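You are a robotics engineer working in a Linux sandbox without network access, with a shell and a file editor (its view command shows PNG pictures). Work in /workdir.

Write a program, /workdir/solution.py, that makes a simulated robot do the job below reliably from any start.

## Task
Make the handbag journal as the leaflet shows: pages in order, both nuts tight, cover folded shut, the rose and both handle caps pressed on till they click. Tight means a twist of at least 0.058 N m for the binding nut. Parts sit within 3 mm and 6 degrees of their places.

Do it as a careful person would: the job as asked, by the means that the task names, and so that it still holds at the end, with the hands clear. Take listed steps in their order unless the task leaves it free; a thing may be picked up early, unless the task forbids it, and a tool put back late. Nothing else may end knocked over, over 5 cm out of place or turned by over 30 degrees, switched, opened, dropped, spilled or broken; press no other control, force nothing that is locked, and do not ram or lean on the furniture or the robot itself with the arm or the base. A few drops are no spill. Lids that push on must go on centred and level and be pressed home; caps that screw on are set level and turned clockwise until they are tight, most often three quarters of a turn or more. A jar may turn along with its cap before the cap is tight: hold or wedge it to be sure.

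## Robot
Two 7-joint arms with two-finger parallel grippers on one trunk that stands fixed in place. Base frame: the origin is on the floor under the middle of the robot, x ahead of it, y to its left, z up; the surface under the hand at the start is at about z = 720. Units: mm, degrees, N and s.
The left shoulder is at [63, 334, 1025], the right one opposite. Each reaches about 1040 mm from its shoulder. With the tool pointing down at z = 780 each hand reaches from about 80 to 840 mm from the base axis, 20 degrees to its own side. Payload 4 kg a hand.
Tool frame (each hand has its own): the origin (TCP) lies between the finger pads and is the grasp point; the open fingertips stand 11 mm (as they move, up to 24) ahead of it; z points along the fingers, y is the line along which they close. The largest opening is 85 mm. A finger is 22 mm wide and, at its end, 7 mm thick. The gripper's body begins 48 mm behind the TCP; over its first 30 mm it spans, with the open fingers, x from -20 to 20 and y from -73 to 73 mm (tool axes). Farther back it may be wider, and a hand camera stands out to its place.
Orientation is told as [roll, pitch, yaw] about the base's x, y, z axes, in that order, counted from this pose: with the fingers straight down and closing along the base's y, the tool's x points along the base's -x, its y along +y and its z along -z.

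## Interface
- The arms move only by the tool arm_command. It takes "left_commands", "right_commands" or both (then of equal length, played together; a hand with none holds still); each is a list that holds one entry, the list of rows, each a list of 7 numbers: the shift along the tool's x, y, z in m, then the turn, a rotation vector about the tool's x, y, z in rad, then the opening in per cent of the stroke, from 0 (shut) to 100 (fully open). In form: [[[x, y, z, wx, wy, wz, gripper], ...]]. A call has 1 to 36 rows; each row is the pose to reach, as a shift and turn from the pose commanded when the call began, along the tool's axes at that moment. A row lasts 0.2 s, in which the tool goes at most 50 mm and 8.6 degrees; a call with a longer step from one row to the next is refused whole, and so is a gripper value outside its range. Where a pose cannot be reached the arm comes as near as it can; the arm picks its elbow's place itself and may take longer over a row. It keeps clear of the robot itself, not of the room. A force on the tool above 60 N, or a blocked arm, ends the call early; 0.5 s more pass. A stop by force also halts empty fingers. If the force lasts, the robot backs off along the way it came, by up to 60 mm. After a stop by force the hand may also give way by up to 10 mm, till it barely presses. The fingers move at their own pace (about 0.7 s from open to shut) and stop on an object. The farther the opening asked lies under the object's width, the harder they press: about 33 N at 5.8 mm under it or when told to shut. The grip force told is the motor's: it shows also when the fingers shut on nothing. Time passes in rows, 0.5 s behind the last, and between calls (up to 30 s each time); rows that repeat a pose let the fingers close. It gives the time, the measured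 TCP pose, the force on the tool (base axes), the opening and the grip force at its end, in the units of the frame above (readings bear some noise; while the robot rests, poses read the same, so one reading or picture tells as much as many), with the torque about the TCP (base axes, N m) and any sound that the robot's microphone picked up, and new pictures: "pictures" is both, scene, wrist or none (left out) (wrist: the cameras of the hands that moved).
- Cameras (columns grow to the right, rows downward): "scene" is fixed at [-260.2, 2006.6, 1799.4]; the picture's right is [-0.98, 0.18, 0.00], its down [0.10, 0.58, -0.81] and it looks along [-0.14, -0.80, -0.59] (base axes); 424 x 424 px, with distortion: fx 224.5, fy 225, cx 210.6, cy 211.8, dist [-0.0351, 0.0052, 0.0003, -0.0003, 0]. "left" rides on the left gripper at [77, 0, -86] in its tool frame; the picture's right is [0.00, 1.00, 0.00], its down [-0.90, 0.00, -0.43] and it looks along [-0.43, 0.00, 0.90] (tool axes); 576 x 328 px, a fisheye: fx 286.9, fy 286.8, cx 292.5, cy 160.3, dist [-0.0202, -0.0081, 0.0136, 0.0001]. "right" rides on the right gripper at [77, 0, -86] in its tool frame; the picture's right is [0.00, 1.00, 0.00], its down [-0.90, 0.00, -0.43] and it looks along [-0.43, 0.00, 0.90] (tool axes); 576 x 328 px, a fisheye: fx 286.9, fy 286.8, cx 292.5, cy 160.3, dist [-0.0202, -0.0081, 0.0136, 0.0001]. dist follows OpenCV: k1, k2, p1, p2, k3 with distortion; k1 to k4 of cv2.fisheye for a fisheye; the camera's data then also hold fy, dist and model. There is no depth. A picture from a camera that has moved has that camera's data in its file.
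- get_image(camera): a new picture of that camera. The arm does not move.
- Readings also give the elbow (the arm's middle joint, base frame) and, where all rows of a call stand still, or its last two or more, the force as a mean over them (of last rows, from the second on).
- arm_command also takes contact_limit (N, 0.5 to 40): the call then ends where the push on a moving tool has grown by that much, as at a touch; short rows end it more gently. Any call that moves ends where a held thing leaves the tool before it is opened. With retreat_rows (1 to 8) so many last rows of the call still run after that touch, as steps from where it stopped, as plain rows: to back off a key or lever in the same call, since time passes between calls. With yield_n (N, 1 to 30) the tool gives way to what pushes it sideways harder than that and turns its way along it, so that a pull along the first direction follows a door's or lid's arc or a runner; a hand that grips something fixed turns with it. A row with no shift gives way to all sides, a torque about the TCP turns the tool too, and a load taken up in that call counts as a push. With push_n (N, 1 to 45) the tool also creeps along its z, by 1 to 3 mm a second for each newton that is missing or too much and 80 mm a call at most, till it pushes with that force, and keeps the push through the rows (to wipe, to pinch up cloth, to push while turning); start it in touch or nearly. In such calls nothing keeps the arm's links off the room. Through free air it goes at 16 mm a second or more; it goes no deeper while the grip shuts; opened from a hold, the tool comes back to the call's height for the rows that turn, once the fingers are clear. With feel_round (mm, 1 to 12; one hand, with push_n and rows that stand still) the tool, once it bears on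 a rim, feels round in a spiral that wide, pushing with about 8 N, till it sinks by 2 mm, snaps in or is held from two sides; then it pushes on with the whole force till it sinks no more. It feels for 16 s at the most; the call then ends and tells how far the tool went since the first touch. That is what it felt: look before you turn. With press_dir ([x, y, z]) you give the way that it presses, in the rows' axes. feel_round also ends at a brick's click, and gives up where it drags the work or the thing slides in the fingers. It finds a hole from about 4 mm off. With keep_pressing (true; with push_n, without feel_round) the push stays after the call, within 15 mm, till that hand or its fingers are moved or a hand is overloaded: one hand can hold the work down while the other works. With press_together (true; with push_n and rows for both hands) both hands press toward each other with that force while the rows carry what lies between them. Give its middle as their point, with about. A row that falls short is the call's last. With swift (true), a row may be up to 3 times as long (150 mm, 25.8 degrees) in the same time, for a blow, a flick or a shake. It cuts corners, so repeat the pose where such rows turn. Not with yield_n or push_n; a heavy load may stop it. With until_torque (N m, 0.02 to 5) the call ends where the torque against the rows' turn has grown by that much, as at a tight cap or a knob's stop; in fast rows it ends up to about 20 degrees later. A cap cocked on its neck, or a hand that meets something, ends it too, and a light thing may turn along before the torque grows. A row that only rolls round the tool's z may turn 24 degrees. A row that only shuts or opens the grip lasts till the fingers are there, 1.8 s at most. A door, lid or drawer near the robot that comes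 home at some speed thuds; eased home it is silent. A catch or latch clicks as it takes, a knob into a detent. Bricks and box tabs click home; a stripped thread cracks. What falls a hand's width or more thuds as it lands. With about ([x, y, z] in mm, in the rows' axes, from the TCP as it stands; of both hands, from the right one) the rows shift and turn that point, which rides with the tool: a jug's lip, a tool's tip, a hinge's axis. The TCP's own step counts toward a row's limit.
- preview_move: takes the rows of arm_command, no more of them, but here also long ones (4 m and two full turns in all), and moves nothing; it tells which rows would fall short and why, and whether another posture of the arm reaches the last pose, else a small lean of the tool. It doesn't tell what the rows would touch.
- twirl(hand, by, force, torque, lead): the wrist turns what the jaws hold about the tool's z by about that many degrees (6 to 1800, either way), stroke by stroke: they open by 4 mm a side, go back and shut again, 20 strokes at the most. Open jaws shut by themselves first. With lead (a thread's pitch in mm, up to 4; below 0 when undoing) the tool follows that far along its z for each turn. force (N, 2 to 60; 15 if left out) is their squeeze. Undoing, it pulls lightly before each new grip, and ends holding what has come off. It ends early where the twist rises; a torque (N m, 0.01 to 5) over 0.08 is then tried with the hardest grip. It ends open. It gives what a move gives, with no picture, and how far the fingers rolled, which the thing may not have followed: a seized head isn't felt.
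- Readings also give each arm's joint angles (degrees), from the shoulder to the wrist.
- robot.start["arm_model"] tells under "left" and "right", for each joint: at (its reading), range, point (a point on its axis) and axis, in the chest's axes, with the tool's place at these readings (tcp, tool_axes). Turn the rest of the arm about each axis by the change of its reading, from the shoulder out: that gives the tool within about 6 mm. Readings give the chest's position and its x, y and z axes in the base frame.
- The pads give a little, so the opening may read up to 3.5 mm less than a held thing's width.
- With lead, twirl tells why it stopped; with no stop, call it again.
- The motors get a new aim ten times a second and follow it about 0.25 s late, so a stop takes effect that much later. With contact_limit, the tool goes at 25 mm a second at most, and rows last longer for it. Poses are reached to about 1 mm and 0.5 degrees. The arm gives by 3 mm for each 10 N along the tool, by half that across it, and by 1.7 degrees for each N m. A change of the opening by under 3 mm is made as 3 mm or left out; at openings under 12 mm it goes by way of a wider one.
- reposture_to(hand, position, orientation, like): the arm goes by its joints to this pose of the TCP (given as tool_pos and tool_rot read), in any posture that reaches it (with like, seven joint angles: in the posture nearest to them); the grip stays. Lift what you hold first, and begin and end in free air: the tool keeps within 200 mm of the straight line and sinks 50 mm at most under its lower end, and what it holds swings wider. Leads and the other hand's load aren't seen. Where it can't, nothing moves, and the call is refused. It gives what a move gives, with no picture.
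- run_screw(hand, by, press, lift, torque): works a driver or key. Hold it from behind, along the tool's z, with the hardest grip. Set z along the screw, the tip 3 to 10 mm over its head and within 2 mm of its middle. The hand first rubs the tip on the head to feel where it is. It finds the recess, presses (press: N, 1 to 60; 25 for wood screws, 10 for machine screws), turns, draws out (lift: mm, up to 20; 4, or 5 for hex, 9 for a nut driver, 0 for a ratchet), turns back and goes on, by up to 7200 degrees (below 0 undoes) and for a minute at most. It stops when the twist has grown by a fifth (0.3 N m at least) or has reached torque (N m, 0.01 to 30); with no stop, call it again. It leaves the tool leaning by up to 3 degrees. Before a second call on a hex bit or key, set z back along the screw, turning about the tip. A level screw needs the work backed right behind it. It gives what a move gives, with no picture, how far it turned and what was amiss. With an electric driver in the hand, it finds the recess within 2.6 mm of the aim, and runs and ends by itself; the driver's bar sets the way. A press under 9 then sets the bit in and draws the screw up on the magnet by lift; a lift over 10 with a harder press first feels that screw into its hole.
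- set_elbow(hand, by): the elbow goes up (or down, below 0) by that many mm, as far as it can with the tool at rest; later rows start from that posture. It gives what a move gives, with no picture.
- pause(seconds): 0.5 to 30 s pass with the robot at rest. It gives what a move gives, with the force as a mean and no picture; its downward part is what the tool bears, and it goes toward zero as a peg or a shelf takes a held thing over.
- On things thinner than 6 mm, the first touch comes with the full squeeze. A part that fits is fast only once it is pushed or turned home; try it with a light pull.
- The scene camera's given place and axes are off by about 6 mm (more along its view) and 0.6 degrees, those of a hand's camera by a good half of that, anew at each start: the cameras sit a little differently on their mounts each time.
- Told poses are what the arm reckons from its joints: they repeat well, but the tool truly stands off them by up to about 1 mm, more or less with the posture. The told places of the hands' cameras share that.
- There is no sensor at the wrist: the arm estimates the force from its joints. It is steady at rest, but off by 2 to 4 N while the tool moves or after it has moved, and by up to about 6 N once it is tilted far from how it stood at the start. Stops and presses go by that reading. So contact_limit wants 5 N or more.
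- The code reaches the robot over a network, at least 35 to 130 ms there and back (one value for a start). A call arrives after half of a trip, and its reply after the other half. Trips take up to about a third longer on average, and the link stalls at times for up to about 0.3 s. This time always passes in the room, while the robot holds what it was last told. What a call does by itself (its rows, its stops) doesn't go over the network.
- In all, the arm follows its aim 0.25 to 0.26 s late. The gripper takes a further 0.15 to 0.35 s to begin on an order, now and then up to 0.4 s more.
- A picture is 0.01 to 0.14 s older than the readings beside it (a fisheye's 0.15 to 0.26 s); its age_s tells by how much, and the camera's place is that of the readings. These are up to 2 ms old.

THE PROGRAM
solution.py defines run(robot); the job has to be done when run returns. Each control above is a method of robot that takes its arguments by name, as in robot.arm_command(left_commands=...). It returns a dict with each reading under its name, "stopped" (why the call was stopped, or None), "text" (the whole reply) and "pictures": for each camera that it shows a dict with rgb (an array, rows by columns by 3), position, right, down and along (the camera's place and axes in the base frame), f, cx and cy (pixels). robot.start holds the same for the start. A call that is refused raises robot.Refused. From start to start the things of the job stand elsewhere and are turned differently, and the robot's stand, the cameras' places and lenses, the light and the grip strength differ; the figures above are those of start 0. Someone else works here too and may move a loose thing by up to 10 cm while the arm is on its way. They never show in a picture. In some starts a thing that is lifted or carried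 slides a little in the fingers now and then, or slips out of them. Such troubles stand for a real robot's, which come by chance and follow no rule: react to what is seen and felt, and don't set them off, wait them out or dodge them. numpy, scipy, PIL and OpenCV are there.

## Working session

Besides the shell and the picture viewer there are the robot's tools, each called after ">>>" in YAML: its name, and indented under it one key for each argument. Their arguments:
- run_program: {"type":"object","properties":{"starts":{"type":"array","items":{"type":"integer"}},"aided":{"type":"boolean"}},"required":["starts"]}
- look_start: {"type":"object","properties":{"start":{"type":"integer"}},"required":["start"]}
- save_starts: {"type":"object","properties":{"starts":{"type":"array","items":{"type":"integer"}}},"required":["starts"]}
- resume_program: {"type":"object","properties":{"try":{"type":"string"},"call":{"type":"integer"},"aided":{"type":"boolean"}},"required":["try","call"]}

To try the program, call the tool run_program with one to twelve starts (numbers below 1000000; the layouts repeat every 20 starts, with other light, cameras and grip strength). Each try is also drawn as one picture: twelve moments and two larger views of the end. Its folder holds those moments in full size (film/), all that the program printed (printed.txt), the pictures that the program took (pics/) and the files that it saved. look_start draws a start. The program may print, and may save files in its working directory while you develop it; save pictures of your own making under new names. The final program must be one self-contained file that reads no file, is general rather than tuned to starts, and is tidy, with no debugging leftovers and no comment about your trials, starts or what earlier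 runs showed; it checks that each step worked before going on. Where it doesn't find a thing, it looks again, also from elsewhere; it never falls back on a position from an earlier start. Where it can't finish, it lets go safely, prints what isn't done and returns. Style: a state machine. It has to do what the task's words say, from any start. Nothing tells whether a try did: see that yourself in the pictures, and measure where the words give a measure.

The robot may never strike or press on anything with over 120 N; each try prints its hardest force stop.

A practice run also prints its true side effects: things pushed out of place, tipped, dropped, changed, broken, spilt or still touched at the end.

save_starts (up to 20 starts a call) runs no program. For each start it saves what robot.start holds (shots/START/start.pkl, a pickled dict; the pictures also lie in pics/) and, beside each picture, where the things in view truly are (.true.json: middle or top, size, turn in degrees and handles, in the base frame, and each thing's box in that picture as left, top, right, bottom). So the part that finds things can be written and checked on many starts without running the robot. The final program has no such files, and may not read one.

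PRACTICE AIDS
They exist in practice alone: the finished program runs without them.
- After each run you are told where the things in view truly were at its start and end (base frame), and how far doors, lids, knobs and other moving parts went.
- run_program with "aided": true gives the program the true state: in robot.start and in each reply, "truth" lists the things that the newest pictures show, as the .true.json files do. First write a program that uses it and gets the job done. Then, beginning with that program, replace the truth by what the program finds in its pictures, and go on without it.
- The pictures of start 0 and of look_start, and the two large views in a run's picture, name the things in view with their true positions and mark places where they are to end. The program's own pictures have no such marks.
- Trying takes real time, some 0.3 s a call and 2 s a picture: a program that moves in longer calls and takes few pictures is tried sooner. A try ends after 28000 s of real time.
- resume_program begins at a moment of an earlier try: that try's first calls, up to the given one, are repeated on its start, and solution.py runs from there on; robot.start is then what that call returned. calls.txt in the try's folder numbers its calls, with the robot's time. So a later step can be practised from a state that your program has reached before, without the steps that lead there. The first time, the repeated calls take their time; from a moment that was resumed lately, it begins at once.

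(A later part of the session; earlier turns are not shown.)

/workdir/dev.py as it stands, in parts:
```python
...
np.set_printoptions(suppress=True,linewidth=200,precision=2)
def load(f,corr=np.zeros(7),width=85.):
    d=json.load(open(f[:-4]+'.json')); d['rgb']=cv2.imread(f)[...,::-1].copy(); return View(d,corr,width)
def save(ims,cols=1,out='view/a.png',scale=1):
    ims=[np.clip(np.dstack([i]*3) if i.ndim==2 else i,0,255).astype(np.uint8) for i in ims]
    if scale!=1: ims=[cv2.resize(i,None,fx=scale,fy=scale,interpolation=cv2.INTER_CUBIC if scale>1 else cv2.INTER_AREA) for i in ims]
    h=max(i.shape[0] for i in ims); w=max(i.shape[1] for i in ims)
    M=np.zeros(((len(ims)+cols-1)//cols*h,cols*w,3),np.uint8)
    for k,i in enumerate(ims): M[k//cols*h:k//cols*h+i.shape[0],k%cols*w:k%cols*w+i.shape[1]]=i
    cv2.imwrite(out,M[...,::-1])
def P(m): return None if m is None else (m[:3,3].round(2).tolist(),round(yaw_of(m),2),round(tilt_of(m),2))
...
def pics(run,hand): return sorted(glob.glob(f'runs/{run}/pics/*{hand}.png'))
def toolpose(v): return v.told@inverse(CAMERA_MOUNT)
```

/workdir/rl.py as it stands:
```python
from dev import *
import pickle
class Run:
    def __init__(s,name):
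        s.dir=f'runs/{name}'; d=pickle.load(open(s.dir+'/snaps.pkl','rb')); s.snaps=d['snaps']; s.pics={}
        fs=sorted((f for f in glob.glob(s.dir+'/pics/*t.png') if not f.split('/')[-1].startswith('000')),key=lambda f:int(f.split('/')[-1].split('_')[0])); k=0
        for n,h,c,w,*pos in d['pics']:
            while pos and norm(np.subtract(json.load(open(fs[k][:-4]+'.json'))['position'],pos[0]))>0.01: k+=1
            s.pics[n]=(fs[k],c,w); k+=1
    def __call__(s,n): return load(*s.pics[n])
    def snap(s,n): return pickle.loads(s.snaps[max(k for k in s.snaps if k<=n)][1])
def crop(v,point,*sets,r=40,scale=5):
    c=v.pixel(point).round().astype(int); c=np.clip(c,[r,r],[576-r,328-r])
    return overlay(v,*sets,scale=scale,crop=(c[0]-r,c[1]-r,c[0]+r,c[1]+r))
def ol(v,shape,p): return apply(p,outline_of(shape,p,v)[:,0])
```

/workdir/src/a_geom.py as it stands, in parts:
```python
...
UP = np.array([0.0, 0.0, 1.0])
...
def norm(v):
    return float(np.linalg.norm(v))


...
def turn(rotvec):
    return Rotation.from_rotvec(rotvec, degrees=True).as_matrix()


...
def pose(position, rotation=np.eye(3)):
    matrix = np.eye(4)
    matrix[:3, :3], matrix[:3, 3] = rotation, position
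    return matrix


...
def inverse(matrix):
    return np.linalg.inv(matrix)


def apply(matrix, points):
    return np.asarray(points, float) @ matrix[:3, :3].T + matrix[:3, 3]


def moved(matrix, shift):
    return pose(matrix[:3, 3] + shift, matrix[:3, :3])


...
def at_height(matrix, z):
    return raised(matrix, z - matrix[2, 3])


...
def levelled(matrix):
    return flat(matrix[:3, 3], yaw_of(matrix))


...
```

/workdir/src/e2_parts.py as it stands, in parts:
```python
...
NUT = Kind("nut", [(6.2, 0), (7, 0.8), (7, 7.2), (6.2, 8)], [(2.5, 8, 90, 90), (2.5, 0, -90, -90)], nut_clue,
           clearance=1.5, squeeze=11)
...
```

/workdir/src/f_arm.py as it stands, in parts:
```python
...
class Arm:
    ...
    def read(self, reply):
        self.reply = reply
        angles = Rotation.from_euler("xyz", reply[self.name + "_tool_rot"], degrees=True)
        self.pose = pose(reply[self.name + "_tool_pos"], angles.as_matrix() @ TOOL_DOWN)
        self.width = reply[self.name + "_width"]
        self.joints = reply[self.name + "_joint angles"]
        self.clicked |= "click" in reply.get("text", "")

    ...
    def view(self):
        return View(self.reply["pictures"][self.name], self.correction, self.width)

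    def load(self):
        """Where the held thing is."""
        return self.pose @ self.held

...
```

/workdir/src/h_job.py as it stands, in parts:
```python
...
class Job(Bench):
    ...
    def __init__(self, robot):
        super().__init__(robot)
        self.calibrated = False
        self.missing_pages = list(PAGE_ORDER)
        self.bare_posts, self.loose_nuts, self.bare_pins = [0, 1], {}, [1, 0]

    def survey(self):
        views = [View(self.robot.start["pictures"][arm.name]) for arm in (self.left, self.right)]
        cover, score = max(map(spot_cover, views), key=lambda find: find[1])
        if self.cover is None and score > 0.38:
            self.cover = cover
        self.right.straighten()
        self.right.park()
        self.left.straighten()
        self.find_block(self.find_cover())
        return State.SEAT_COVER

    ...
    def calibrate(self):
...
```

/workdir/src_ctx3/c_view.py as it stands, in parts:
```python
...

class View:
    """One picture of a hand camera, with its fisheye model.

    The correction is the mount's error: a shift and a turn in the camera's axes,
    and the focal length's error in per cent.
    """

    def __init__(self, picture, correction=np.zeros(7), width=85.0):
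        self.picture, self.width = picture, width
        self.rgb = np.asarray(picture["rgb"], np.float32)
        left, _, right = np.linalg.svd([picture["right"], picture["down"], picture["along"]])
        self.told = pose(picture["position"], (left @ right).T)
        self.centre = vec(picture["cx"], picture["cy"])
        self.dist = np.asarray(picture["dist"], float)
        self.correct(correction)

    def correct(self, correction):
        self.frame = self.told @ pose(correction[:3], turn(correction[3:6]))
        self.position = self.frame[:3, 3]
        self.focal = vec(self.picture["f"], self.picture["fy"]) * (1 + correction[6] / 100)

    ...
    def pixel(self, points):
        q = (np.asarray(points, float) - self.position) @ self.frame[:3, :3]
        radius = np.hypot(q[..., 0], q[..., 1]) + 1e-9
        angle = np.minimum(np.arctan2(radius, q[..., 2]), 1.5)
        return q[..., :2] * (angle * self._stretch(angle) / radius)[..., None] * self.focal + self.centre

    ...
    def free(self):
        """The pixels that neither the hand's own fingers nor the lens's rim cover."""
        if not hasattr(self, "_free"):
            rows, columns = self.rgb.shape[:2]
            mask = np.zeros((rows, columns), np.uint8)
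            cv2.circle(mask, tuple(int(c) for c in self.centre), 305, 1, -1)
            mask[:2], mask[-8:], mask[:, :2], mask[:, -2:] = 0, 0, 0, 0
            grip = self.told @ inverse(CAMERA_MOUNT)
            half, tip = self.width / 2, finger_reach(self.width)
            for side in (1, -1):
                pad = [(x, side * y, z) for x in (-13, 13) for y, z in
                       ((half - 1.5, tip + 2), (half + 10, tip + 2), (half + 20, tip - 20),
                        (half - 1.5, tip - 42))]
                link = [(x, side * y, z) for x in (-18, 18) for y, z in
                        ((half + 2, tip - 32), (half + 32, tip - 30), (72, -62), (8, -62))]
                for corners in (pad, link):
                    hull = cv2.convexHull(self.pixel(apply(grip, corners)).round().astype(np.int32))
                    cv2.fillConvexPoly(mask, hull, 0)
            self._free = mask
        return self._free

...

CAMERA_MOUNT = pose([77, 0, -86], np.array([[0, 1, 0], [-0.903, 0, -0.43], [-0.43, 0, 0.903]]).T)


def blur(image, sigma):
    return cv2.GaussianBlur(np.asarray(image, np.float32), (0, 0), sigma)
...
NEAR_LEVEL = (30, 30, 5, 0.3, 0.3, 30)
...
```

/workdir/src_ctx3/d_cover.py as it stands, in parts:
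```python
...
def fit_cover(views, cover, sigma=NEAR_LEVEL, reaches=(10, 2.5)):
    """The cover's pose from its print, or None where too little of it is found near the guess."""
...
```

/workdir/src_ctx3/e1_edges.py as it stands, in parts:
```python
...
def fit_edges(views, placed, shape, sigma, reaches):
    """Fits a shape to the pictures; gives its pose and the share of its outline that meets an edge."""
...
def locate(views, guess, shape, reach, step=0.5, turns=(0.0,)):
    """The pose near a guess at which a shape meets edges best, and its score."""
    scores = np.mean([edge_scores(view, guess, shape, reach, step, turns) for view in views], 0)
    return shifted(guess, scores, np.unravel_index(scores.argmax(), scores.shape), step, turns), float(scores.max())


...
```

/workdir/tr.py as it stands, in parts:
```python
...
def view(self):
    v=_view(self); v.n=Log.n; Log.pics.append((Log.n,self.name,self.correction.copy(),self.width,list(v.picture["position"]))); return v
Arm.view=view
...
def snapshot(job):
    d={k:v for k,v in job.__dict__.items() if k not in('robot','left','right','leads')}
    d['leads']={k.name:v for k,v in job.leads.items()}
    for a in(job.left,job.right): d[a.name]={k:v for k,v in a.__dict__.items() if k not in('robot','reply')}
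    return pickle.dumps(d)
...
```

>>> run_program:
  starts: [6,4,13]

```text
start 6: the program ran to its end; ended at 97 s after 32 calls; force stops 0; side effects: none; picture: runs/021_start6/film.png
truly, at the start (base frame, mm): journal cover middle [512.0, 49.0, 753.0], turned -90.0 degrees; board page middle [347.0, 70.0, 735.0], turned -90.0 degrees; board page middle [347.0, -115.0, 735.0], turned -90.0 degrees; board page middle [347.0, 255.0, 735.0], turned -90.0 degrees; board page middle [347.0, -22.0, 735.0], turned -90.0 degrees; board page middle [347.0, 163.0, 735.0], turned -90.0 degrees; bead handle middle [492.0, -233.0, 738.0], turned -90.0 degrees; binding nut middle [339.0, 335.0, 730.0], turned 73.0 degrees; binding nut middle [590.0, 316.0, 730.0], turned -96.0 degrees; rose button middle [308.0, 392.0, 732.0], turned 0.0 degrees; handle cap middle [263.0, -363.0, 726.0], turned -38.0 degrees; handle cap middle [294.0, -292.0, 732.0], turned 83.0 degrees; journal cover flap middle [512.0, -58.0, 735.0], turned to -0.0 degrees (shut 90.0, open 0.0); journal cover top strip middle [512.0, -16.0, 735.0], turned to -0.0 degrees (shut 90.0, open 0.0); journal cover front panel middle [512.0, 172.0, 735.0], turned to -0.0 degrees (shut 90.0, open 0.0); handle rest middle [492.0, -246.0, 730.0], turned -90.0 degrees
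truly, at the end (base frame, mm): journal cover middle [512.0, 49.0, 753.0], turned -90.0 degrees; board page middle [347.0, 70.0, 735.0], turned -90.0 degrees; board page middle [347.0, -115.0, 735.0], turned -90.0 degrees; board page middle [347.0, 255.0, 735.0], turned -90.0 degrees; board page middle [347.0, -22.0, 735.0], turned -90.0 degrees; board page middle [347.0, 163.0, 735.0], turned -90.0 degrees; bead handle middle [492.0, -233.0, 738.0], turned -90.0 degrees; binding nut middle [339.0, 335.0, 730.0], turned 73.0 degrees; binding nut middle [590.0, 316.0, 730.0], turned -96.0 degrees; rose button middle [308.0, 392.0, 732.0], turned 0.0 degrees; handle cap middle [263.0, -363.0, 726.0], turned -38.0 degrees; handle cap middle [294.0, -292.0, 732.0], turned 83.0 degrees; pressing block middle [512.0, 66.0, 730.0], turned -90.0 degrees; journal cover spine middle [512.0, 113.0, 735.0], turned to 0.0 degrees (shut 90.0, open 0.0); journal cover top strip middle [512.0, -16.0, 735.0], turned to -0.0 degrees (shut 90.0, open 0.0); project board middle [442.0, 70.0, 723.0], turned -90.0 degrees
truly, parts that move: journal cover flap turns from 90 (shut) to 0 (open) degrees: -0 at the start, -0 to -0 on the way, -0 at the end; journal cover top strip turns from 90 (shut) to 0 (open) degrees: -0 at the start, -0 to -0 on the way, -0 at the end; journal cover front panel turns from 90 (shut) to 0 (open) degrees: -0 at the start, -0 to -0 on the way, -0 at the end; journal cover spine turns from 90 (shut) to 0 (open) degrees: 0 at the start, 0 to 0 on the way, 0 at the end

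start 4: the program ran to its end; ended at 98 s after 32 calls; force stops 0; side effects: none; picture: runs/021_start4/film.png
truly, at the start (base frame, mm): journal cover middle [554.0, 60.0, 753.0], turned -91.0 degrees; board page middle [389.0, 83.0, 735.0], turned -91.0 degrees; board page middle [387.0, -102.0, 735.0], turned -91.0 degrees; board page middle [392.0, 268.0, 735.0], turned -91.0 degrees; board page middle [388.0, -10.0, 735.0], turned -91.0 degrees; board page middle [390.0, 175.0, 735.0], turned -91.0 degrees; bead handle middle [561.0, -229.0, 736.0], turned -151.0 degrees; binding nut middle [425.0, 364.0, 730.0], turned 59.0 degrees; binding nut middle [577.0, 252.0, 730.0], turned 157.0 degrees; rose button middle [387.0, 410.0, 732.0], turned 40.0 degrees; handle cap middle [415.0, -282.0, 732.0], turned 89.0 degrees; handle cap middle [372.0, -302.0, 732.0], turned 54.0 degrees; journal cover flap middle [552.0, -47.0, 735.0], turned to -0.0 degrees (shut 90.0, open 0.0); journal cover top strip middle [553.0, -5.0, 735.0], turned to -0.0 degrees (shut 90.0, open 0.0); page rest middle [389.0, 79.0, 730.0], turned -91.0 degrees; project board middle [484.0, 82.0, 723.0], turned -91.0 degrees
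truly, at the end (base frame, mm): journal cover middle [554.0, 60.0, 753.0], turned -91.0 degrees; board page middle [389.0, 83.0, 735.0], turned -91.0 degrees; board page middle [387.0, -102.0, 735.0], turned -91.0 degrees; board page middle [392.0, 268.0, 735.0], turned -91.0 degrees; board page middle [388.0, -10.0, 735.0], turned -91.0 degrees; board page middle [390.0, 175.0, 735.0], turned -91.0 degrees; bead handle middle [561.0, -229.0, 736.0], turned -151.0 degrees; binding nut middle [425.0, 364.0, 730.0], turned 59.0 degrees; binding nut middle [577.0, 252.0, 730.0], turned 157.0 degrees; rose button middle [387.0, 410.0, 732.0], turned 40.0 degrees; handle cap middle [415.0, -282.0, 732.0], turned 89.0 degrees; handle cap middle [372.0, -302.0, 732.0], turned 54.0 degrees; pressing block middle [554.0, 76.0, 730.0], turned -91.0 degrees; journal cover spine middle [555.0, 124.0, 735.0], turned to 0.0 degrees (shut 90.0, open 0.0); journal cover top strip middle [553.0, -5.0, 735.0], turned to -0.0 degrees (shut 90.0, open 0.0); project board middle [484.0, 82.0, 723.0], turned -91.0 degrees
truly, parts that move: journal cover flap turns from 90 (shut) to 0 (open) degrees: -0 at the start, -0 to -0 on the way, -0 at the end; journal cover top strip turns from 90 (shut) to 0 (open) degrees: -0 at the start, -0 to -0 on the way, -0 at the end; journal cover front panel turns from 90 (shut) to 0 (open) degrees: -0 at the start, -0 to -0 on the way, -0 at the end; journal cover spine turns from 90 (shut) to 0 (open) degrees: 0 at the start, 0 to 0 on the way, 0 at the end

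start 13: the program ran to its end; ended at 97 s after 32 calls; force stops 0; side effects: none; picture: runs/021_start13/film.png
truly, at the start (base frame, mm): journal cover middle [501.0, 95.0, 753.0], turned -88.0 degrees; board page middle [335.0, 111.0, 735.0], turned -88.0 degrees; board page middle [341.0, -74.0, 735.0], turned -88.0 degrees; board page middle [330.0, 295.0, 735.0], turned -88.0 degrees; board page middle [338.0, 18.0, 735.0], turned -88.0 degrees; board page middle [332.0, 203.0, 735.0], turned -88.0 degrees; bead handle middle [513.0, -286.0, 733.0], turned 55.0 degrees; binding nut middle [282.0, 381.0, 730.0], turned -58.0 degrees; binding nut middle [505.0, 471.0, 730.0], turned 74.0 degrees; rose button middle [312.0, 462.0, 732.0], turned -98.0 degrees; handle cap middle [289.0, -234.0, 732.0], turned 86.0 degrees; handle cap middle [320.0, -278.0, 732.0], turned 34.0 degrees; page rest middle [335.0, 107.0, 730.0], turned -88.0 degrees; journal cover flap middle [504.0, -12.0, 735.0], turned to -0.0 degrees (shut 90.0, open 0.0); journal cover top strip middle [503.0, 30.0, 735.0], turned to -0.0 degrees (shut 90.0, open 0.0); project board middle [430.0, 113.0, 723.0], turned -88.0 degrees
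truly, at the end (base frame, mm): journal cover middle [501.0, 95.0, 753.0], turned -88.0 degrees; board page middle [335.0, 111.0, 735.0], turned -88.0 degrees; board page middle [341.0, -74.0, 735.0], turned -88.0 degrees; board page middle [330.0, 295.0, 735.0], turned -88.0 degrees; board page middle [338.0, 18.0, 735.0], turned -88.0 degrees; board page middle [332.0, 203.0, 735.0], turned -88.0 degrees; bead handle middle [513.0, -286.0, 733.0], turned 55.0 degrees; binding nut middle [282.0, 381.0, 730.0], turned -58.0 degrees; binding nut middle [505.0, 471.0, 730.0], turned 74.0 degrees; rose button middle [312.0, 462.0, 732.0], turned -98.0 degrees; handle cap middle [289.0, -234.0, 732.0], turned 86.0 degrees; handle cap middle [320.0, -278.0, 732.0], turned 34.0 degrees; pressing block middle [500.0, 111.0, 730.0], turned -88.0 degrees; journal cover spine middle [499.0, 158.0, 735.0], turned to 0.0 degrees (shut 90.0, open 0.0); journal cover top strip middle [503.0, 30.0, 735.0], turned to -0.0 degrees (shut 90.0, open 0.0); project board middle [430.0, 113.0, 723.0], turned -88.0 degrees
truly, parts that move: journal cover flap turns from 90 (shut) to 0 (open) degrees: -0 at the start, -0 to -0 on the way, -0 at the end; journal cover top strip turns from 90 (shut) to 0 (open) degrees: -0 at the start, -0 to -0 on the way, -0 at the end; journal cover front panel turns from 90 (shut) to 0 (open) degrees: -0 at the start, -0 to -0 on the way, -0 at the end; journal cover spine turns from 90 (shut) to 0 (open) degrees: 0 at the start, 0 to 0 on the way, 0 at the end
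```

```bash
cd /workdir && cat > t1.py <<'E'
from rl import *
for s in (6,4,13):
    cover,out,st=pickle.load(open(f'runs/021_start{s}/cal.pkl','rb'))
    for h in('right','left'):
        rows=[o for o in out if o[0]==h]
        offs=[];offw=[]
        for _,T,q,pic,cp,ca in rows:
            v=View(pic); M=inverse(T)@v.told; offs.append(M[:3,3]); 
        offs=np.array(offs); print(s,h,'tool-frame x',offs[:,0].round(1),'\n      y',offs[:,1].round(1),'\n      z',offs[:,2].round(1))
        for mode in('cam','tool'):
            views=[View(o[3],np.zeros(7),0.) for o in rows]
            if mode=='tool':
                for v,o in zip(views,rows): v.told=o[1]@pose((77,0,-85.7),CAMERA_MOUNT[:3,:3]/np.linalg.norm(CAMERA_MOUNT[:3,:3],axis=0)); v.correct(np.zeros(7))
            f=calibrate(views,at_height(levelled(cover),735.6),np.zeros(7))
            if f is None: print(mode,None); continue
            per=[fit_cover([v],f[1],NEAR_LEVEL) for v in views]
            d=np.array([(p-f[1])[:3,3] for p in per])
            print('  ',mode,f[0].round(2),P(f[1]),'scatter',d.std(0).round(2))
E
python t1.py
```

```text
6 right tool-frame x [74.6 74.8 75.  77.1 78.8 78.9 78.4 74.8 77.  77.4 77.2 77.1] 
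      y [ 0.4  0.3  1.4  2.   0.2  0.9 -1.4 -0.8  2.2  2.2  2.2  2.2] 
      z [-85.3 -85.4 -85.6 -85.2 -85.6 -85.1 -85.  -85.2 -84.9 -85.1 -84.9 -85.2]
   cam [-1.37  0.95 -5.44 -0.21  0.66  0.04  0.18] ([512.2, 46.96, 735.6], 89.97, 0.07) scatter [0.17 0.13 0.25]
   tool [-1.32  0.84 -4.85 -0.26  0.71 -0.13  0.15] ([511.94, 48.85, 735.6], 90.04, 0.08) scatter [0.19 0.13 0.3 ]
6 left tool-frame x [75.8 76.1 76.5 77.4 77.8 78.1 77.  75.4 77.6 77.6 77.6 77.6] 
      y [ 0.5  0.9  1.1  0.7 -0.6 -0.5 -1.3  0.2  1.1  1.   0.8  0.8] 
      z [-85.3 -85.2 -85.1 -85.2 -85.  -85.3 -85.1 -85.4 -85.2 -85.2 -85.3 -85.4]
   cam [ 0.06  0.15  1.41 -0.01 -0.19 -0.1   0.16] ([512.75, 48.41, 735.6], 90.03, 0.03) scatter [0.15 0.22 0.26]
   tool [ 0.77  0.52  1.89  0.05 -0.37 -0.22  0.16] ([511.98, 49.07, 735.6], 89.97, 0.11) scatter [0.13 0.14 0.17]
4 right tool-frame x [77.  77.3 76.3 75.  76.3 75.3 77.2 78.4 75.1 74.9 74.8 74.8] 
      y [-2.1 -2.  -2.  -0.4  1.7  1.7  2.1 -1.7 -0.5 -0.6 -0.6 -0.4] 
      z [-85.3 -85.3 -85.  -85.2 -85.5 -85.3 -85.1 -85.3 -85.  -85.5 -85.3 -85.4]
   cam [ 1.17 -0.82  2.97  0.12 -0.29  0.07  0.07] ([551.89, 60.37, 735.6], 89.32, 0.08) scatter [0.15 0.16 0.18]
   tool [ 1.13 -1.36  3.52 -0.04 -0.27  0.09 -0.01] ([553.77, 59.93, 735.6], 89.3, 0.05) scatter [0.12 0.1  0.1 ]
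4 left tool-frame x [76.6 76.5 76.  75.9 77.  76.6 77.6 77.1 76.  75.8 75.9 75.6] 
      y [-0.9 -1.2 -0.5  0.3  0.9  1.   0.8 -1.2  0.5  0.3  0.3  0.4] 
      z [-85.3 -85.2 -85.2 -85.1 -85.1 -85.6 -85.4 -85.5 -85.  -85.3 -85.1 -85.3]
   cam [-0.59  1.58  2.74 -0.23  0.09  0.08  0.15] ([552.99, 58.91, 735.6], 89.25, 0.11) scatter [0.15 0.09 0.23]
   tool [-0.87  1.01  3.21 -0.4   0.17  0.13  0.09] ([553.91, 59.34, 735.6], 89.19, 0.01) scatter [0.16 0.11 0.27]
13 right tool-frame x [78.1 78.  77.6 76.  75.3 75.3 76.  78.8 76.  75.8 75.8 76.4] 
      y [-1.1 -1.  -1.2 -1.2  0.5  0.2  1.7 -0.  -1.3 -1.2 -1.3 -1.4] 
      z [-85.4 -85.5 -85.4 -85.5 -85.4 -85.7 -85.3 -85.3 -85.6 -85.2 -85.6 -85.3]
   cam [ 0.86  3.47  0.19 -0.04  0.08  0.52  0.14] ([499.98, 95.45, 735.6], 91.55, 0.05) scatter [0.15 0.26 0.18]
   tool [ 1.09  3.6   0.4  -0.01  0.03  0.5   0.17] ([500.71, 94.31, 735.6], 91.55, 0.06) scatter [0.19 0.2  0.14]
13 left tool-frame x [77.1 76.9 76.9 76.1 76.6 76.1 77.1 77.4 76.1 76.1 76.1 76. ] 
      y [-0.7 -0.7 -0.5  0.1  0.8  0.5  1.  -0.4 -0.3 -0.6 -0.5 -0.3] 
      z [-85.8 -85.6 -85.6 -85.7 -85.6 -85.4 -85.3 -85.3 -85.6 -85.8 -85.5 -85.2]
   cam [ 1.53  0.51 -3.53 -0.57 -0.26 -0.29 -0.13] ([500.12, 94.55, 735.6], 91.69, 0.03) scatter [0.13 0.13 0.25]
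   tool [ 1.67  0.5  -3.26 -0.6  -0.27 -0.3  -0.14] ([500.77, 94.42, 735.6], 91.69, 0.05) scatter [0.15 0.17 0.19]
```

```bash
cd /workdir && cat > t1.py <<'E'
from rl import *
ims=[]; Ms=[]
for s in (6,4,13):
    cover,out,st=pickle.load(open(f'runs/021_start{s}/cal.pkl','rb'))
    Ms+=[inverse(o[1])@View(o[3]).told for o in out]
print(Rotation.from_matrix([m[:3,:3] for m in Ms]).mean().as_matrix().T.round(5).tolist(), np.mean([m[:3,3] for m in Ms],0))
MOUNT=pose((77,0,-85.5),Rotation.from_matrix([m[:3,:3] for m in Ms]).mean().as_matrix())
for s in (6,4,13):
    cover,out,st=pickle.load(open(f'runs/021_start{s}/cal.pkl','rb'))
    for h in('right','left'):
        rows=[o for o in out if o[0]==h]
        views=[View(o[3],np.zeros(7),0.) for o in rows]
        for v,o in zip(views,rows): v.told=o[1]@MOUNT; v.correct(np.zeros(7))
        f=calibrate(views[:6],at_height(levelled(cover),735.6),np.zeros(7))
        f2=calibrate(views,at_height(levelled(cover),735.6),np.zeros(7))
        res=[]
        for c in (f[0],f2[0]):
            v=views[3]; v.correct(c); T=rows[3][1]
            g=np.stack(np.meshgrid([11.],np.arange(-16,16.01,0.1),np.arange(-20,30.01,0.1),indexing='ij'),-1)[0]
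            col,_=v.read(v.pixel(apply(T,g))); gray=col.mean(2)
            line=gray[:,150:350].mean(1); y=g[130+line[130:190].argmin(),0,1]
            prof=gray[[j for j in range(len(line)) if 1.5<abs(g[j,0,1]-y)<4.5]].mean(0)
            d=np.gradient(ndimage.gaussian_filter1d(prof,3)); 
            res.append((round(y,2),round(g[0,20+abs(d[20:130]).argmax(),2],1)))
        ims.append(col.transpose(1,0,2)[::-1])
        print(s,h,f[0].round(2),f2[0].round(2),res)
save(ims,6)
E
python t1.py
```

```text
[[0.00062, 1.0, -7e-05], [-0.90274, 0.00053, -0.43019], [-0.43019, 0.00033, 0.90274]] [ 76.57   0.05 -85.32]
6 right [-1.77  0.38 -5.06 -0.46  0.82  0.05  0.01] [-1.32  0.92 -5.02 -0.24  0.69 -0.1   0.15] [(np.float64(-0.4), np.float64(-13.8)), (np.float64(-0.2), np.float64(-14.0))]
6 left [ 0.71  0.49  2.09  0.04 -0.38 -0.25  0.01] [ 0.77  0.61  1.71  0.07 -0.38 -0.19  0.16] [(np.float64(0.5), np.float64(-14.2)), (np.float64(0.6), np.float64(-14.4))]
4 right [ 1.81 -1.08  3.35  0.02 -0.49  0.05 -0.01] [ 1.13 -1.28  3.34 -0.03 -0.29  0.12 -0.01] [(np.float64(0.2), np.float64(-14.5)), (np.float64(-0.1), np.float64(-14.3))]
4 left [-0.95  1.1   3.14 -0.38  0.16  0.28  0.03] [-0.87  1.09  3.04 -0.39  0.15  0.16  0.09] [(np.float64(-0.2), np.float64(-13.5)), (np.float64(-0.1), np.float64(-13.6))]
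13 right [ 1.    3.53  0.55 -0.03  0.05  0.44  0.01] [1.08 3.68 0.22 0.   0.01 0.53 0.17] [(np.float64(0.2), np.float64(-13.9)), (np.float64(0.2), np.float64(-14.1))]
13 left [ 1.36  1.06 -3.53 -0.43 -0.2  -0.14 -0.04] [ 1.67  0.59 -3.43 -0.58 -0.29 -0.27 -0.15] [(np.float64(-0.1), np.float64(-13.7)), (np.float64(0.1), np.float64(-13.4))]
```

```bash
cd /workdir && cp -r src src_ctx4
python - <<'E'
import re
s=open('src/c_view.py').read()
s=s.replace('''class View:
    """One picture of a hand camera, with its fisheye model.

    The correction is the mount's error: a shift and a turn in the camera's axes,
    and the focal length's error in per cent.
    """

    def __init__(self, picture, correction=np.zeros(7), width=85.0):
        self.picture, self.width = picture, width
        self.rgb = np.asarray(picture["rgb"], np.float32)
        left, _, right = np.linalg.svd([picture["right"], picture["down"], picture["along"]])
        self.told = pose(picture["position"], (left @ right).T)
''','''CAMERA_MOUNT = pose((77, 0, -86), turn((0, -25.5, 0)) @ turn(UP * 90))


class View:
    """One picture of a hand camera, with its fisheye model and the hand's pose and opening.

    The correction is the mount's error: a shift and a turn in the camera's axes,
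    and the focal length's error in per cent.
    """

    def __init__(self, picture, hand, width, correction):
        self.picture, self.hand, self.width = picture, hand, width
        self.rgb = np.asarray(picture["rgb"], np.float32)
''')
s=s.replace("self.frame = self.told @ pose(","self.frame = self.hand @ CAMERA_MOUNT @ pose(")
s=s.replace("            grip = self.told @ inverse(CAMERA_MOUNT)\n","")
s=s.replace("apply(grip, corners)","apply(self.hand, corners)")
s=s.replace('''CAMERA_MOUNT = pose([77, 0, -86], np.array([[0, 1, 0], [-0.903, 0, -0.43], [-0.43, 0, 0.903]]).T)


''','')
open('src/c_view.py','w').write(s)
s=open('src/f_arm.py').read()
s=s.replace('View(self.reply["pictures"][self.name], self.correction, self.width)','View(self.reply["pictures"][self.name], self.pose, self.width, self.correction)')
open('src/f_arm.py','w').write(s)
s=open('src/h_job.py').read()
s=s.replace('''        views = [View(self.robot.start["pictures"][arm.name]) for arm in (self.left, self.right)]
        cover, score = max(map(spot_cover, views), key=lambda find: find[1])
        if self.cover is None and score > 0.38:
            self.cover = cover
''','''        cover, score = max(map(spot_cover, self.first_views), key=lambda find: find[1])
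        if self.cover is None and score > 0.38:
            self.cover = cover
''')
s=s.replace('''        self.calibrated = False
''','''        self.first_views = [self.left.view(), self.right.view()]
        self.calibrated = False
''')
open('src/h_job.py','w').write(s)
s=open('dev.py').read()
s=s.replace('''def load(f,corr=np.zeros(7),width=85.):
    d=json.load(open(f[:-4]+'.json')); d['rgb']=cv2.imread(f)[...,::-1].copy(); return View(d,corr,width)''','''import pickle,re,functools
def campose(d):
    l,_,r=np.linalg.svd([d["right"],d["down"],d["along"]]); return pose(d["position"],(l@r).T)
@functools.lru_cache(None)
def offset(s,h):
    st=pickle.load(open(f'shots/{s}/start.pkl','rb'))
    return (campose(st['pictures'][h])@inverse(CAMERA_MOUNT))[:3,3]-st[h+'_tool_pos']
def load(f,corr=np.zeros(7),width=85.,hand=None):
    d=json.load(open(f[:-4]+'.json')); d['rgb']=cv2.imread(f)[...,::-1].copy()
    if hand is None:
        hand=campose(d)@inverse(CAMERA_MOUNT); m=re.search(r'(?:start|shots/)(\\d+)',f)
        if m and int(m[1])<20: hand=moved(hand,-offset(int(m[1]),f[:-4].split('_')[-1]))
    return View(d,hand,width,corr)''')
s=s.replace("def toolpose(v): return v.told@inverse(CAMERA_MOUNT)","def toolpose(v): return v.hand")
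open('dev.py','w').write(s)
s=open('rl.py').read()
s=s.replace("s.pics[n]=(fs[k],c,w); k+=1","s.pics[n]=(fs[k],c,w,*pos[1:]); k+=1")
open('rl.py','w').write(s)
s=open('tr.py').read()
s=s.replace('list(v.picture["position"])))','list(v.picture["position"]),self.pose))')
s=s.replace("if k not in('robot','left','right','leads')","if k not in('robot','left','right','leads','first_views')")
open('tr.py','w').write(s)
E
grep -n "slid\|locate.*V.*->" runs/019_start{6,18,16}/log.txt | cut -c1-220 | head -50
```

```text
runs/019_start6/log.txt:25:[40 100s]    locate ['V40'] ([340.0, 334.1, 725.6], -165.0, 0.0) -> [([339.7, 334.1, 725.6], -165.0, 0.0), 0.46]
runs/019_start6/log.txt:30:[52 116s]    locate ['V52'] ([477.6, 87.9, 792.1], -120.4, 0.3) -> [([478.1, 86.6, 792.1], -120.4, 0.3), 0.3]
runs/019_start6/log.txt:32:[52 116s] XX Trouble the nut has slid in the fingers
runs/019_start6/log.txt:37:[67 143s]    locate ['V67'] ([339.0, 332.8, 726.0], -165.0, 0.0) -> [([339.0, 333.1, 726.0], -165.0, 0.0), 0.47]
runs/019_start6/log.txt:42:[79 159s]    locate ['V79'] ([476.2, 86.7, 792.0], -120.4, 0.2) -> [([476.9, 84.5, 792.0], -120.4, 0.2), 0.26]
runs/019_start6/log.txt:44:[79 159s] XX Trouble the nut has slid in the fingers
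runs/019_start6/log.txt:49:[94 184s]    locate ['V94'] ([338.9, 331.6, 726.5], -165.0, 0.0) -> [([339.2, 331.6, 726.5], -165.0, 0.0), 0.53]
runs/019_start6/log.txt:54:[105 199s]    locate ['V105'] ([477.6, 88.6, 792.3], -120.1, 0.2) -> [([477.8, 87.1, 792.3], -120.1, 0.2), 0.3]
runs/019_start6/log.txt:56:[105 199s] XX Trouble the nut has slid in the fingers
runs/019_start6/log.txt:61:[120 225s]    locate ['V120'] ([338.5, 331.0, 725.9], -165.0, 0.0) -> [([338.7, 331.0, 725.9], -165.0, 0.0), 0.5]
runs/019_start6/log.txt:66:[131 240s]    locate ['V131'] ([478.0, 88.3, 791.5], -120.4, 0.1) -> [([479.0, 87.0, 791.5], -120.4, 0.1), 0.29]
runs/019_start6/log.txt:68:[131 240s] XX Trouble the nut has slid in the fingers
runs/019_start6/log.txt:73:[146 266s]    locate ['V146'] ([339.0, 329.1, 725.8], -165.0, 0.0) -> [([339.0, 329.1, 725.8], -165.0, 0.0), 0.58]
runs/019_start6/log.txt:78:[158 282s]    locate ['V158'] ([477.9, 87.7, 791.6], -120.2, 0.4) -> [([478.9, 85.9, 791.6], -120.2, 0.4), 0.27]
runs/019_start6/log.txt:80:[158 282s] XX Trouble the nut has slid in the fingers
runs/019_start6/log.txt:85:[173 308s]    locate ['V173'] ([338.9, 327.0, 726.1], -165.0, 0.0) -> [([339.2, 327.0, 726.1], -165.0, 0.0), 0.54]
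runs/019_start6/log.txt:90:[185 324s]    locate ['V185'] ([476.8, 87.3, 792.4], -120.5, 0.1) -> [([477.8, 86.1, 792.4], -120.5, 0.1), 0.3]
runs/019_start6/log.txt:92:[185 324s] XX Trouble the nut has slid in the fingers
runs/019_start18/log.txt:41:[81 182s]    locate ['V81'] ([609.8, 369.0, 726.5], -165.0, 0.0) -> [([610.1, 369.0, 726.5], -165.0, 0.0), 0.61]
runs/019_start18/log.txt:46:[93 198s]    locate ['V93'] ([610.3, 42.7, 793.2], -120.3, 0.3) -> [([610.3, 42.7, 793.2], -120.3, 0.3), 0.25]
runs/019_start18/log.txt:48:[93 198s] XX Trouble the nut has slid in the fingers
runs/019_start18/log.txt:53:[108 225s]    locate ['V108'] ([609.7, 368.4, 725.9], -165.0, 0.0) -> [([609.7, 368.4, 725.9], -165.0, 0.0), 0.62]
runs/019_start18/log.txt:58:[120 241s]    locate ['V120'] ([612.6, 42.6, 791.2], -120.4, 0.3) -> [([612.1, 42.9, 791.2], -120.4, 0.3), 0.25]
runs/019_start18/log.txt:60:[120 241s] XX Trouble the nut has slid in the fingers
runs/019_start18/log.txt:65:[135 268s]    locate ['V135'] ([608.5, 368.2, 726.1], -165.0, 0.0) -> [([608.5, 367.9, 726.1], -165.0, 0.0), 0.6]
runs/019_start18/log.txt:70:[147 284s]    locate ['V147'] ([609.5, 42.4, 793.5], -120.7, 0.2) -> [([609.3, 42.4, 793.5], -120.7, 0.2), 0.25]
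runs/019_start18/log.txt:72:[147 284s] XX Trouble the nut has slid in the fingers
runs/019_start18/log.txt:77:[162 312s]    locate ['V162'] ([608.0, 367.6, 726.5], -165.0, 0.0) -> [([608.5, 367.6, 726.5], -165.0, 0.0), 0.61]
runs/019_start18/log.txt:82:[174 328s]    locate ['V174'] ([610.2, 42.6, 792.4], -120.6, 0.1) -> [([608.7, 43.4, 792.4], -120.6, 0.1), 0.22]
runs/019_start18/log.txt:84:[174 328s] XX Trouble the nut has slid in the fingers
runs/019_start18/log.txt:89:[189 354s]    locate ['V189'] ([606.5, 368.3, 726.1], -165.0, 0.0) -> [([606.5, 368.0, 726.1], -165.0, 0.0), 0.59]
runs/019_start18/log.txt:94:[201 371s]    locate ['V201'] ([609.8, 42.7, 793.2], -120.7, 0.2) -> [([609.8, 43.5, 793.2], -120.7, 0.2), 0.24]
runs/019_start18/log.txt:96:[201 371s] XX Trouble the nut has slid in the fingers
runs/019_start18/log.txt:101:[216 397s]    locate ['V216'] ([606.8, 367.9, 726.8], -165.0, 0.0) -> [([607.3, 368.1, 726.8], -165.0, 0.0), 0.6]
runs/019_start18/log.txt:106:[226 412s]    locate ['V226'] ([610.2, 42.7, 791.4], -120.8, 0.2) -> [([609.5, 42.4, 791.4], -120.8, 0.2), 0.25]
runs/019_start18/log.txt:108:[226 412s] XX Trouble the nut has slid in the fingers
runs/019_start16/log.txt:27:[48 126s]    locate ['V48'] ([591.9, 284.6, 725.7], -135.0, 0.0) -> [([591.7, 284.6, 725.7], -135.0, 0.0), 0.63]
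runs/019_start16/log.txt:32:[58 140s]    locate ['V58'] ([564.7, 83.0, 791.3], -118.4, 0.1) -> [([564.7, 83.0, 791.3], -118.4, 0.1), 0.38]
runs/019_start16/log.txt:86:[256 535s]    locate ['V256'] ([353.9, 352.2, 724.1], -9.4, 39.7) -> [([353.6, 352.5, 724.1], -9.4, 39.7), 0.41]
runs/019_start16/log.txt:94:[278 578s]    locate ['V278'] ([353.5, 351.9, 723.6], -14.5, 37.3) -> [([353.3, 351.9, 723.6], -14.5, 37.3), 0.38]
runs/019_start16/log.txt:102:[300 620s]    locate ['V300'] ([353.9, 352.1, 724.2], -2.3, 40.4) -> [([354.2, 352.1, 724.2], -2.3, 40.4), 0.36]
runs/019_start16/log.txt:110:[322 662s]    locate ['V322'] ([353.8, 352.2, 724.1], -7.3, 40.4) -> [([353.8, 352.2, 724.1], -7.3, 40.4), 0.38]
runs/019_start16/log.txt:118:[344 704s]    locate ['V344'] ([353.8, 351.9, 724.1], -9.9, 39.8) -> [([353.8, 351.9, 724.1], -9.9, 39.8), 0.35]
```

```bash
cd /workdir && cat > t1.py <<'E'
from rl import *
ims=[]
for s,ns,ps in ((6,(52,79,105),((477.6,87.9,792.1),(476.2,86.7,792.0),(477.6,88.6,792.3))),(18,(93,120,174),((610.3,42.7,793.2),(612.6,42.6,791.2),(610.2,42.6,792.4))),(16,(58,),((564.7,83,791.3),))):
    R=Run(f'019_start{s}')
    for n,p in zip(ns,ps):
        v=R(n); h=apply(inverse(v.hand),p); print(s,n,h.round(1),v.width)
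        g=v.hand@pose((0,0,h[2]),turn((180,0,0)))
        f,met=fit_edges([v],levelled(g),NUT.shape,(3,3,0,0,0,0),(1.2,0.8,))
        print('  ',apply(inverse(v.hand),f[:3,3]).round(2),met,locate([v],f,NUT.shape,0.5,0.25)[1])
        ims.append(crop(v,f[:3,3]+UP*4,ol(v,NUT.shape,f),r=32,scale=5))
save(ims,4)
E
python t1.py
```

```text
6 52 [ 1.2  0.5 25.7] 13.6
   [-0.18  0.41 25.67] 0.8888888888888888 0.30358847975730896
6 79 [ 0.3 -0.2 24.9] 12.7
   [-1.63  0.43 24.91] 0.8823529411764706 0.27329573035240173
6 105 [ 0.2  0.5 25.9] 12.7
   [-1.45  0.36 25.93] 0.9411764705882353 0.2943428158760071
18 93 [ 0.6 -0.4 25.2] 13.2
   [ 0.57  0.39 25.24] 0.8 0.24026991426944733
18 120 [-0.2 -0.1 25.5] 12.8
   [-0.5   0.35 25.54] 0.875 0.2362510859966278
18 174 [ 1.4  0.4 24.9] 12.8
   [ 1.17 -0.46 24.85] 0.8181818181818182 0.22412320971488953
16 58 [ 0.2  0.1 25.1] 14.1
   [-1.41 -0.12 25.06] 1.0 0.3832220137119293
```

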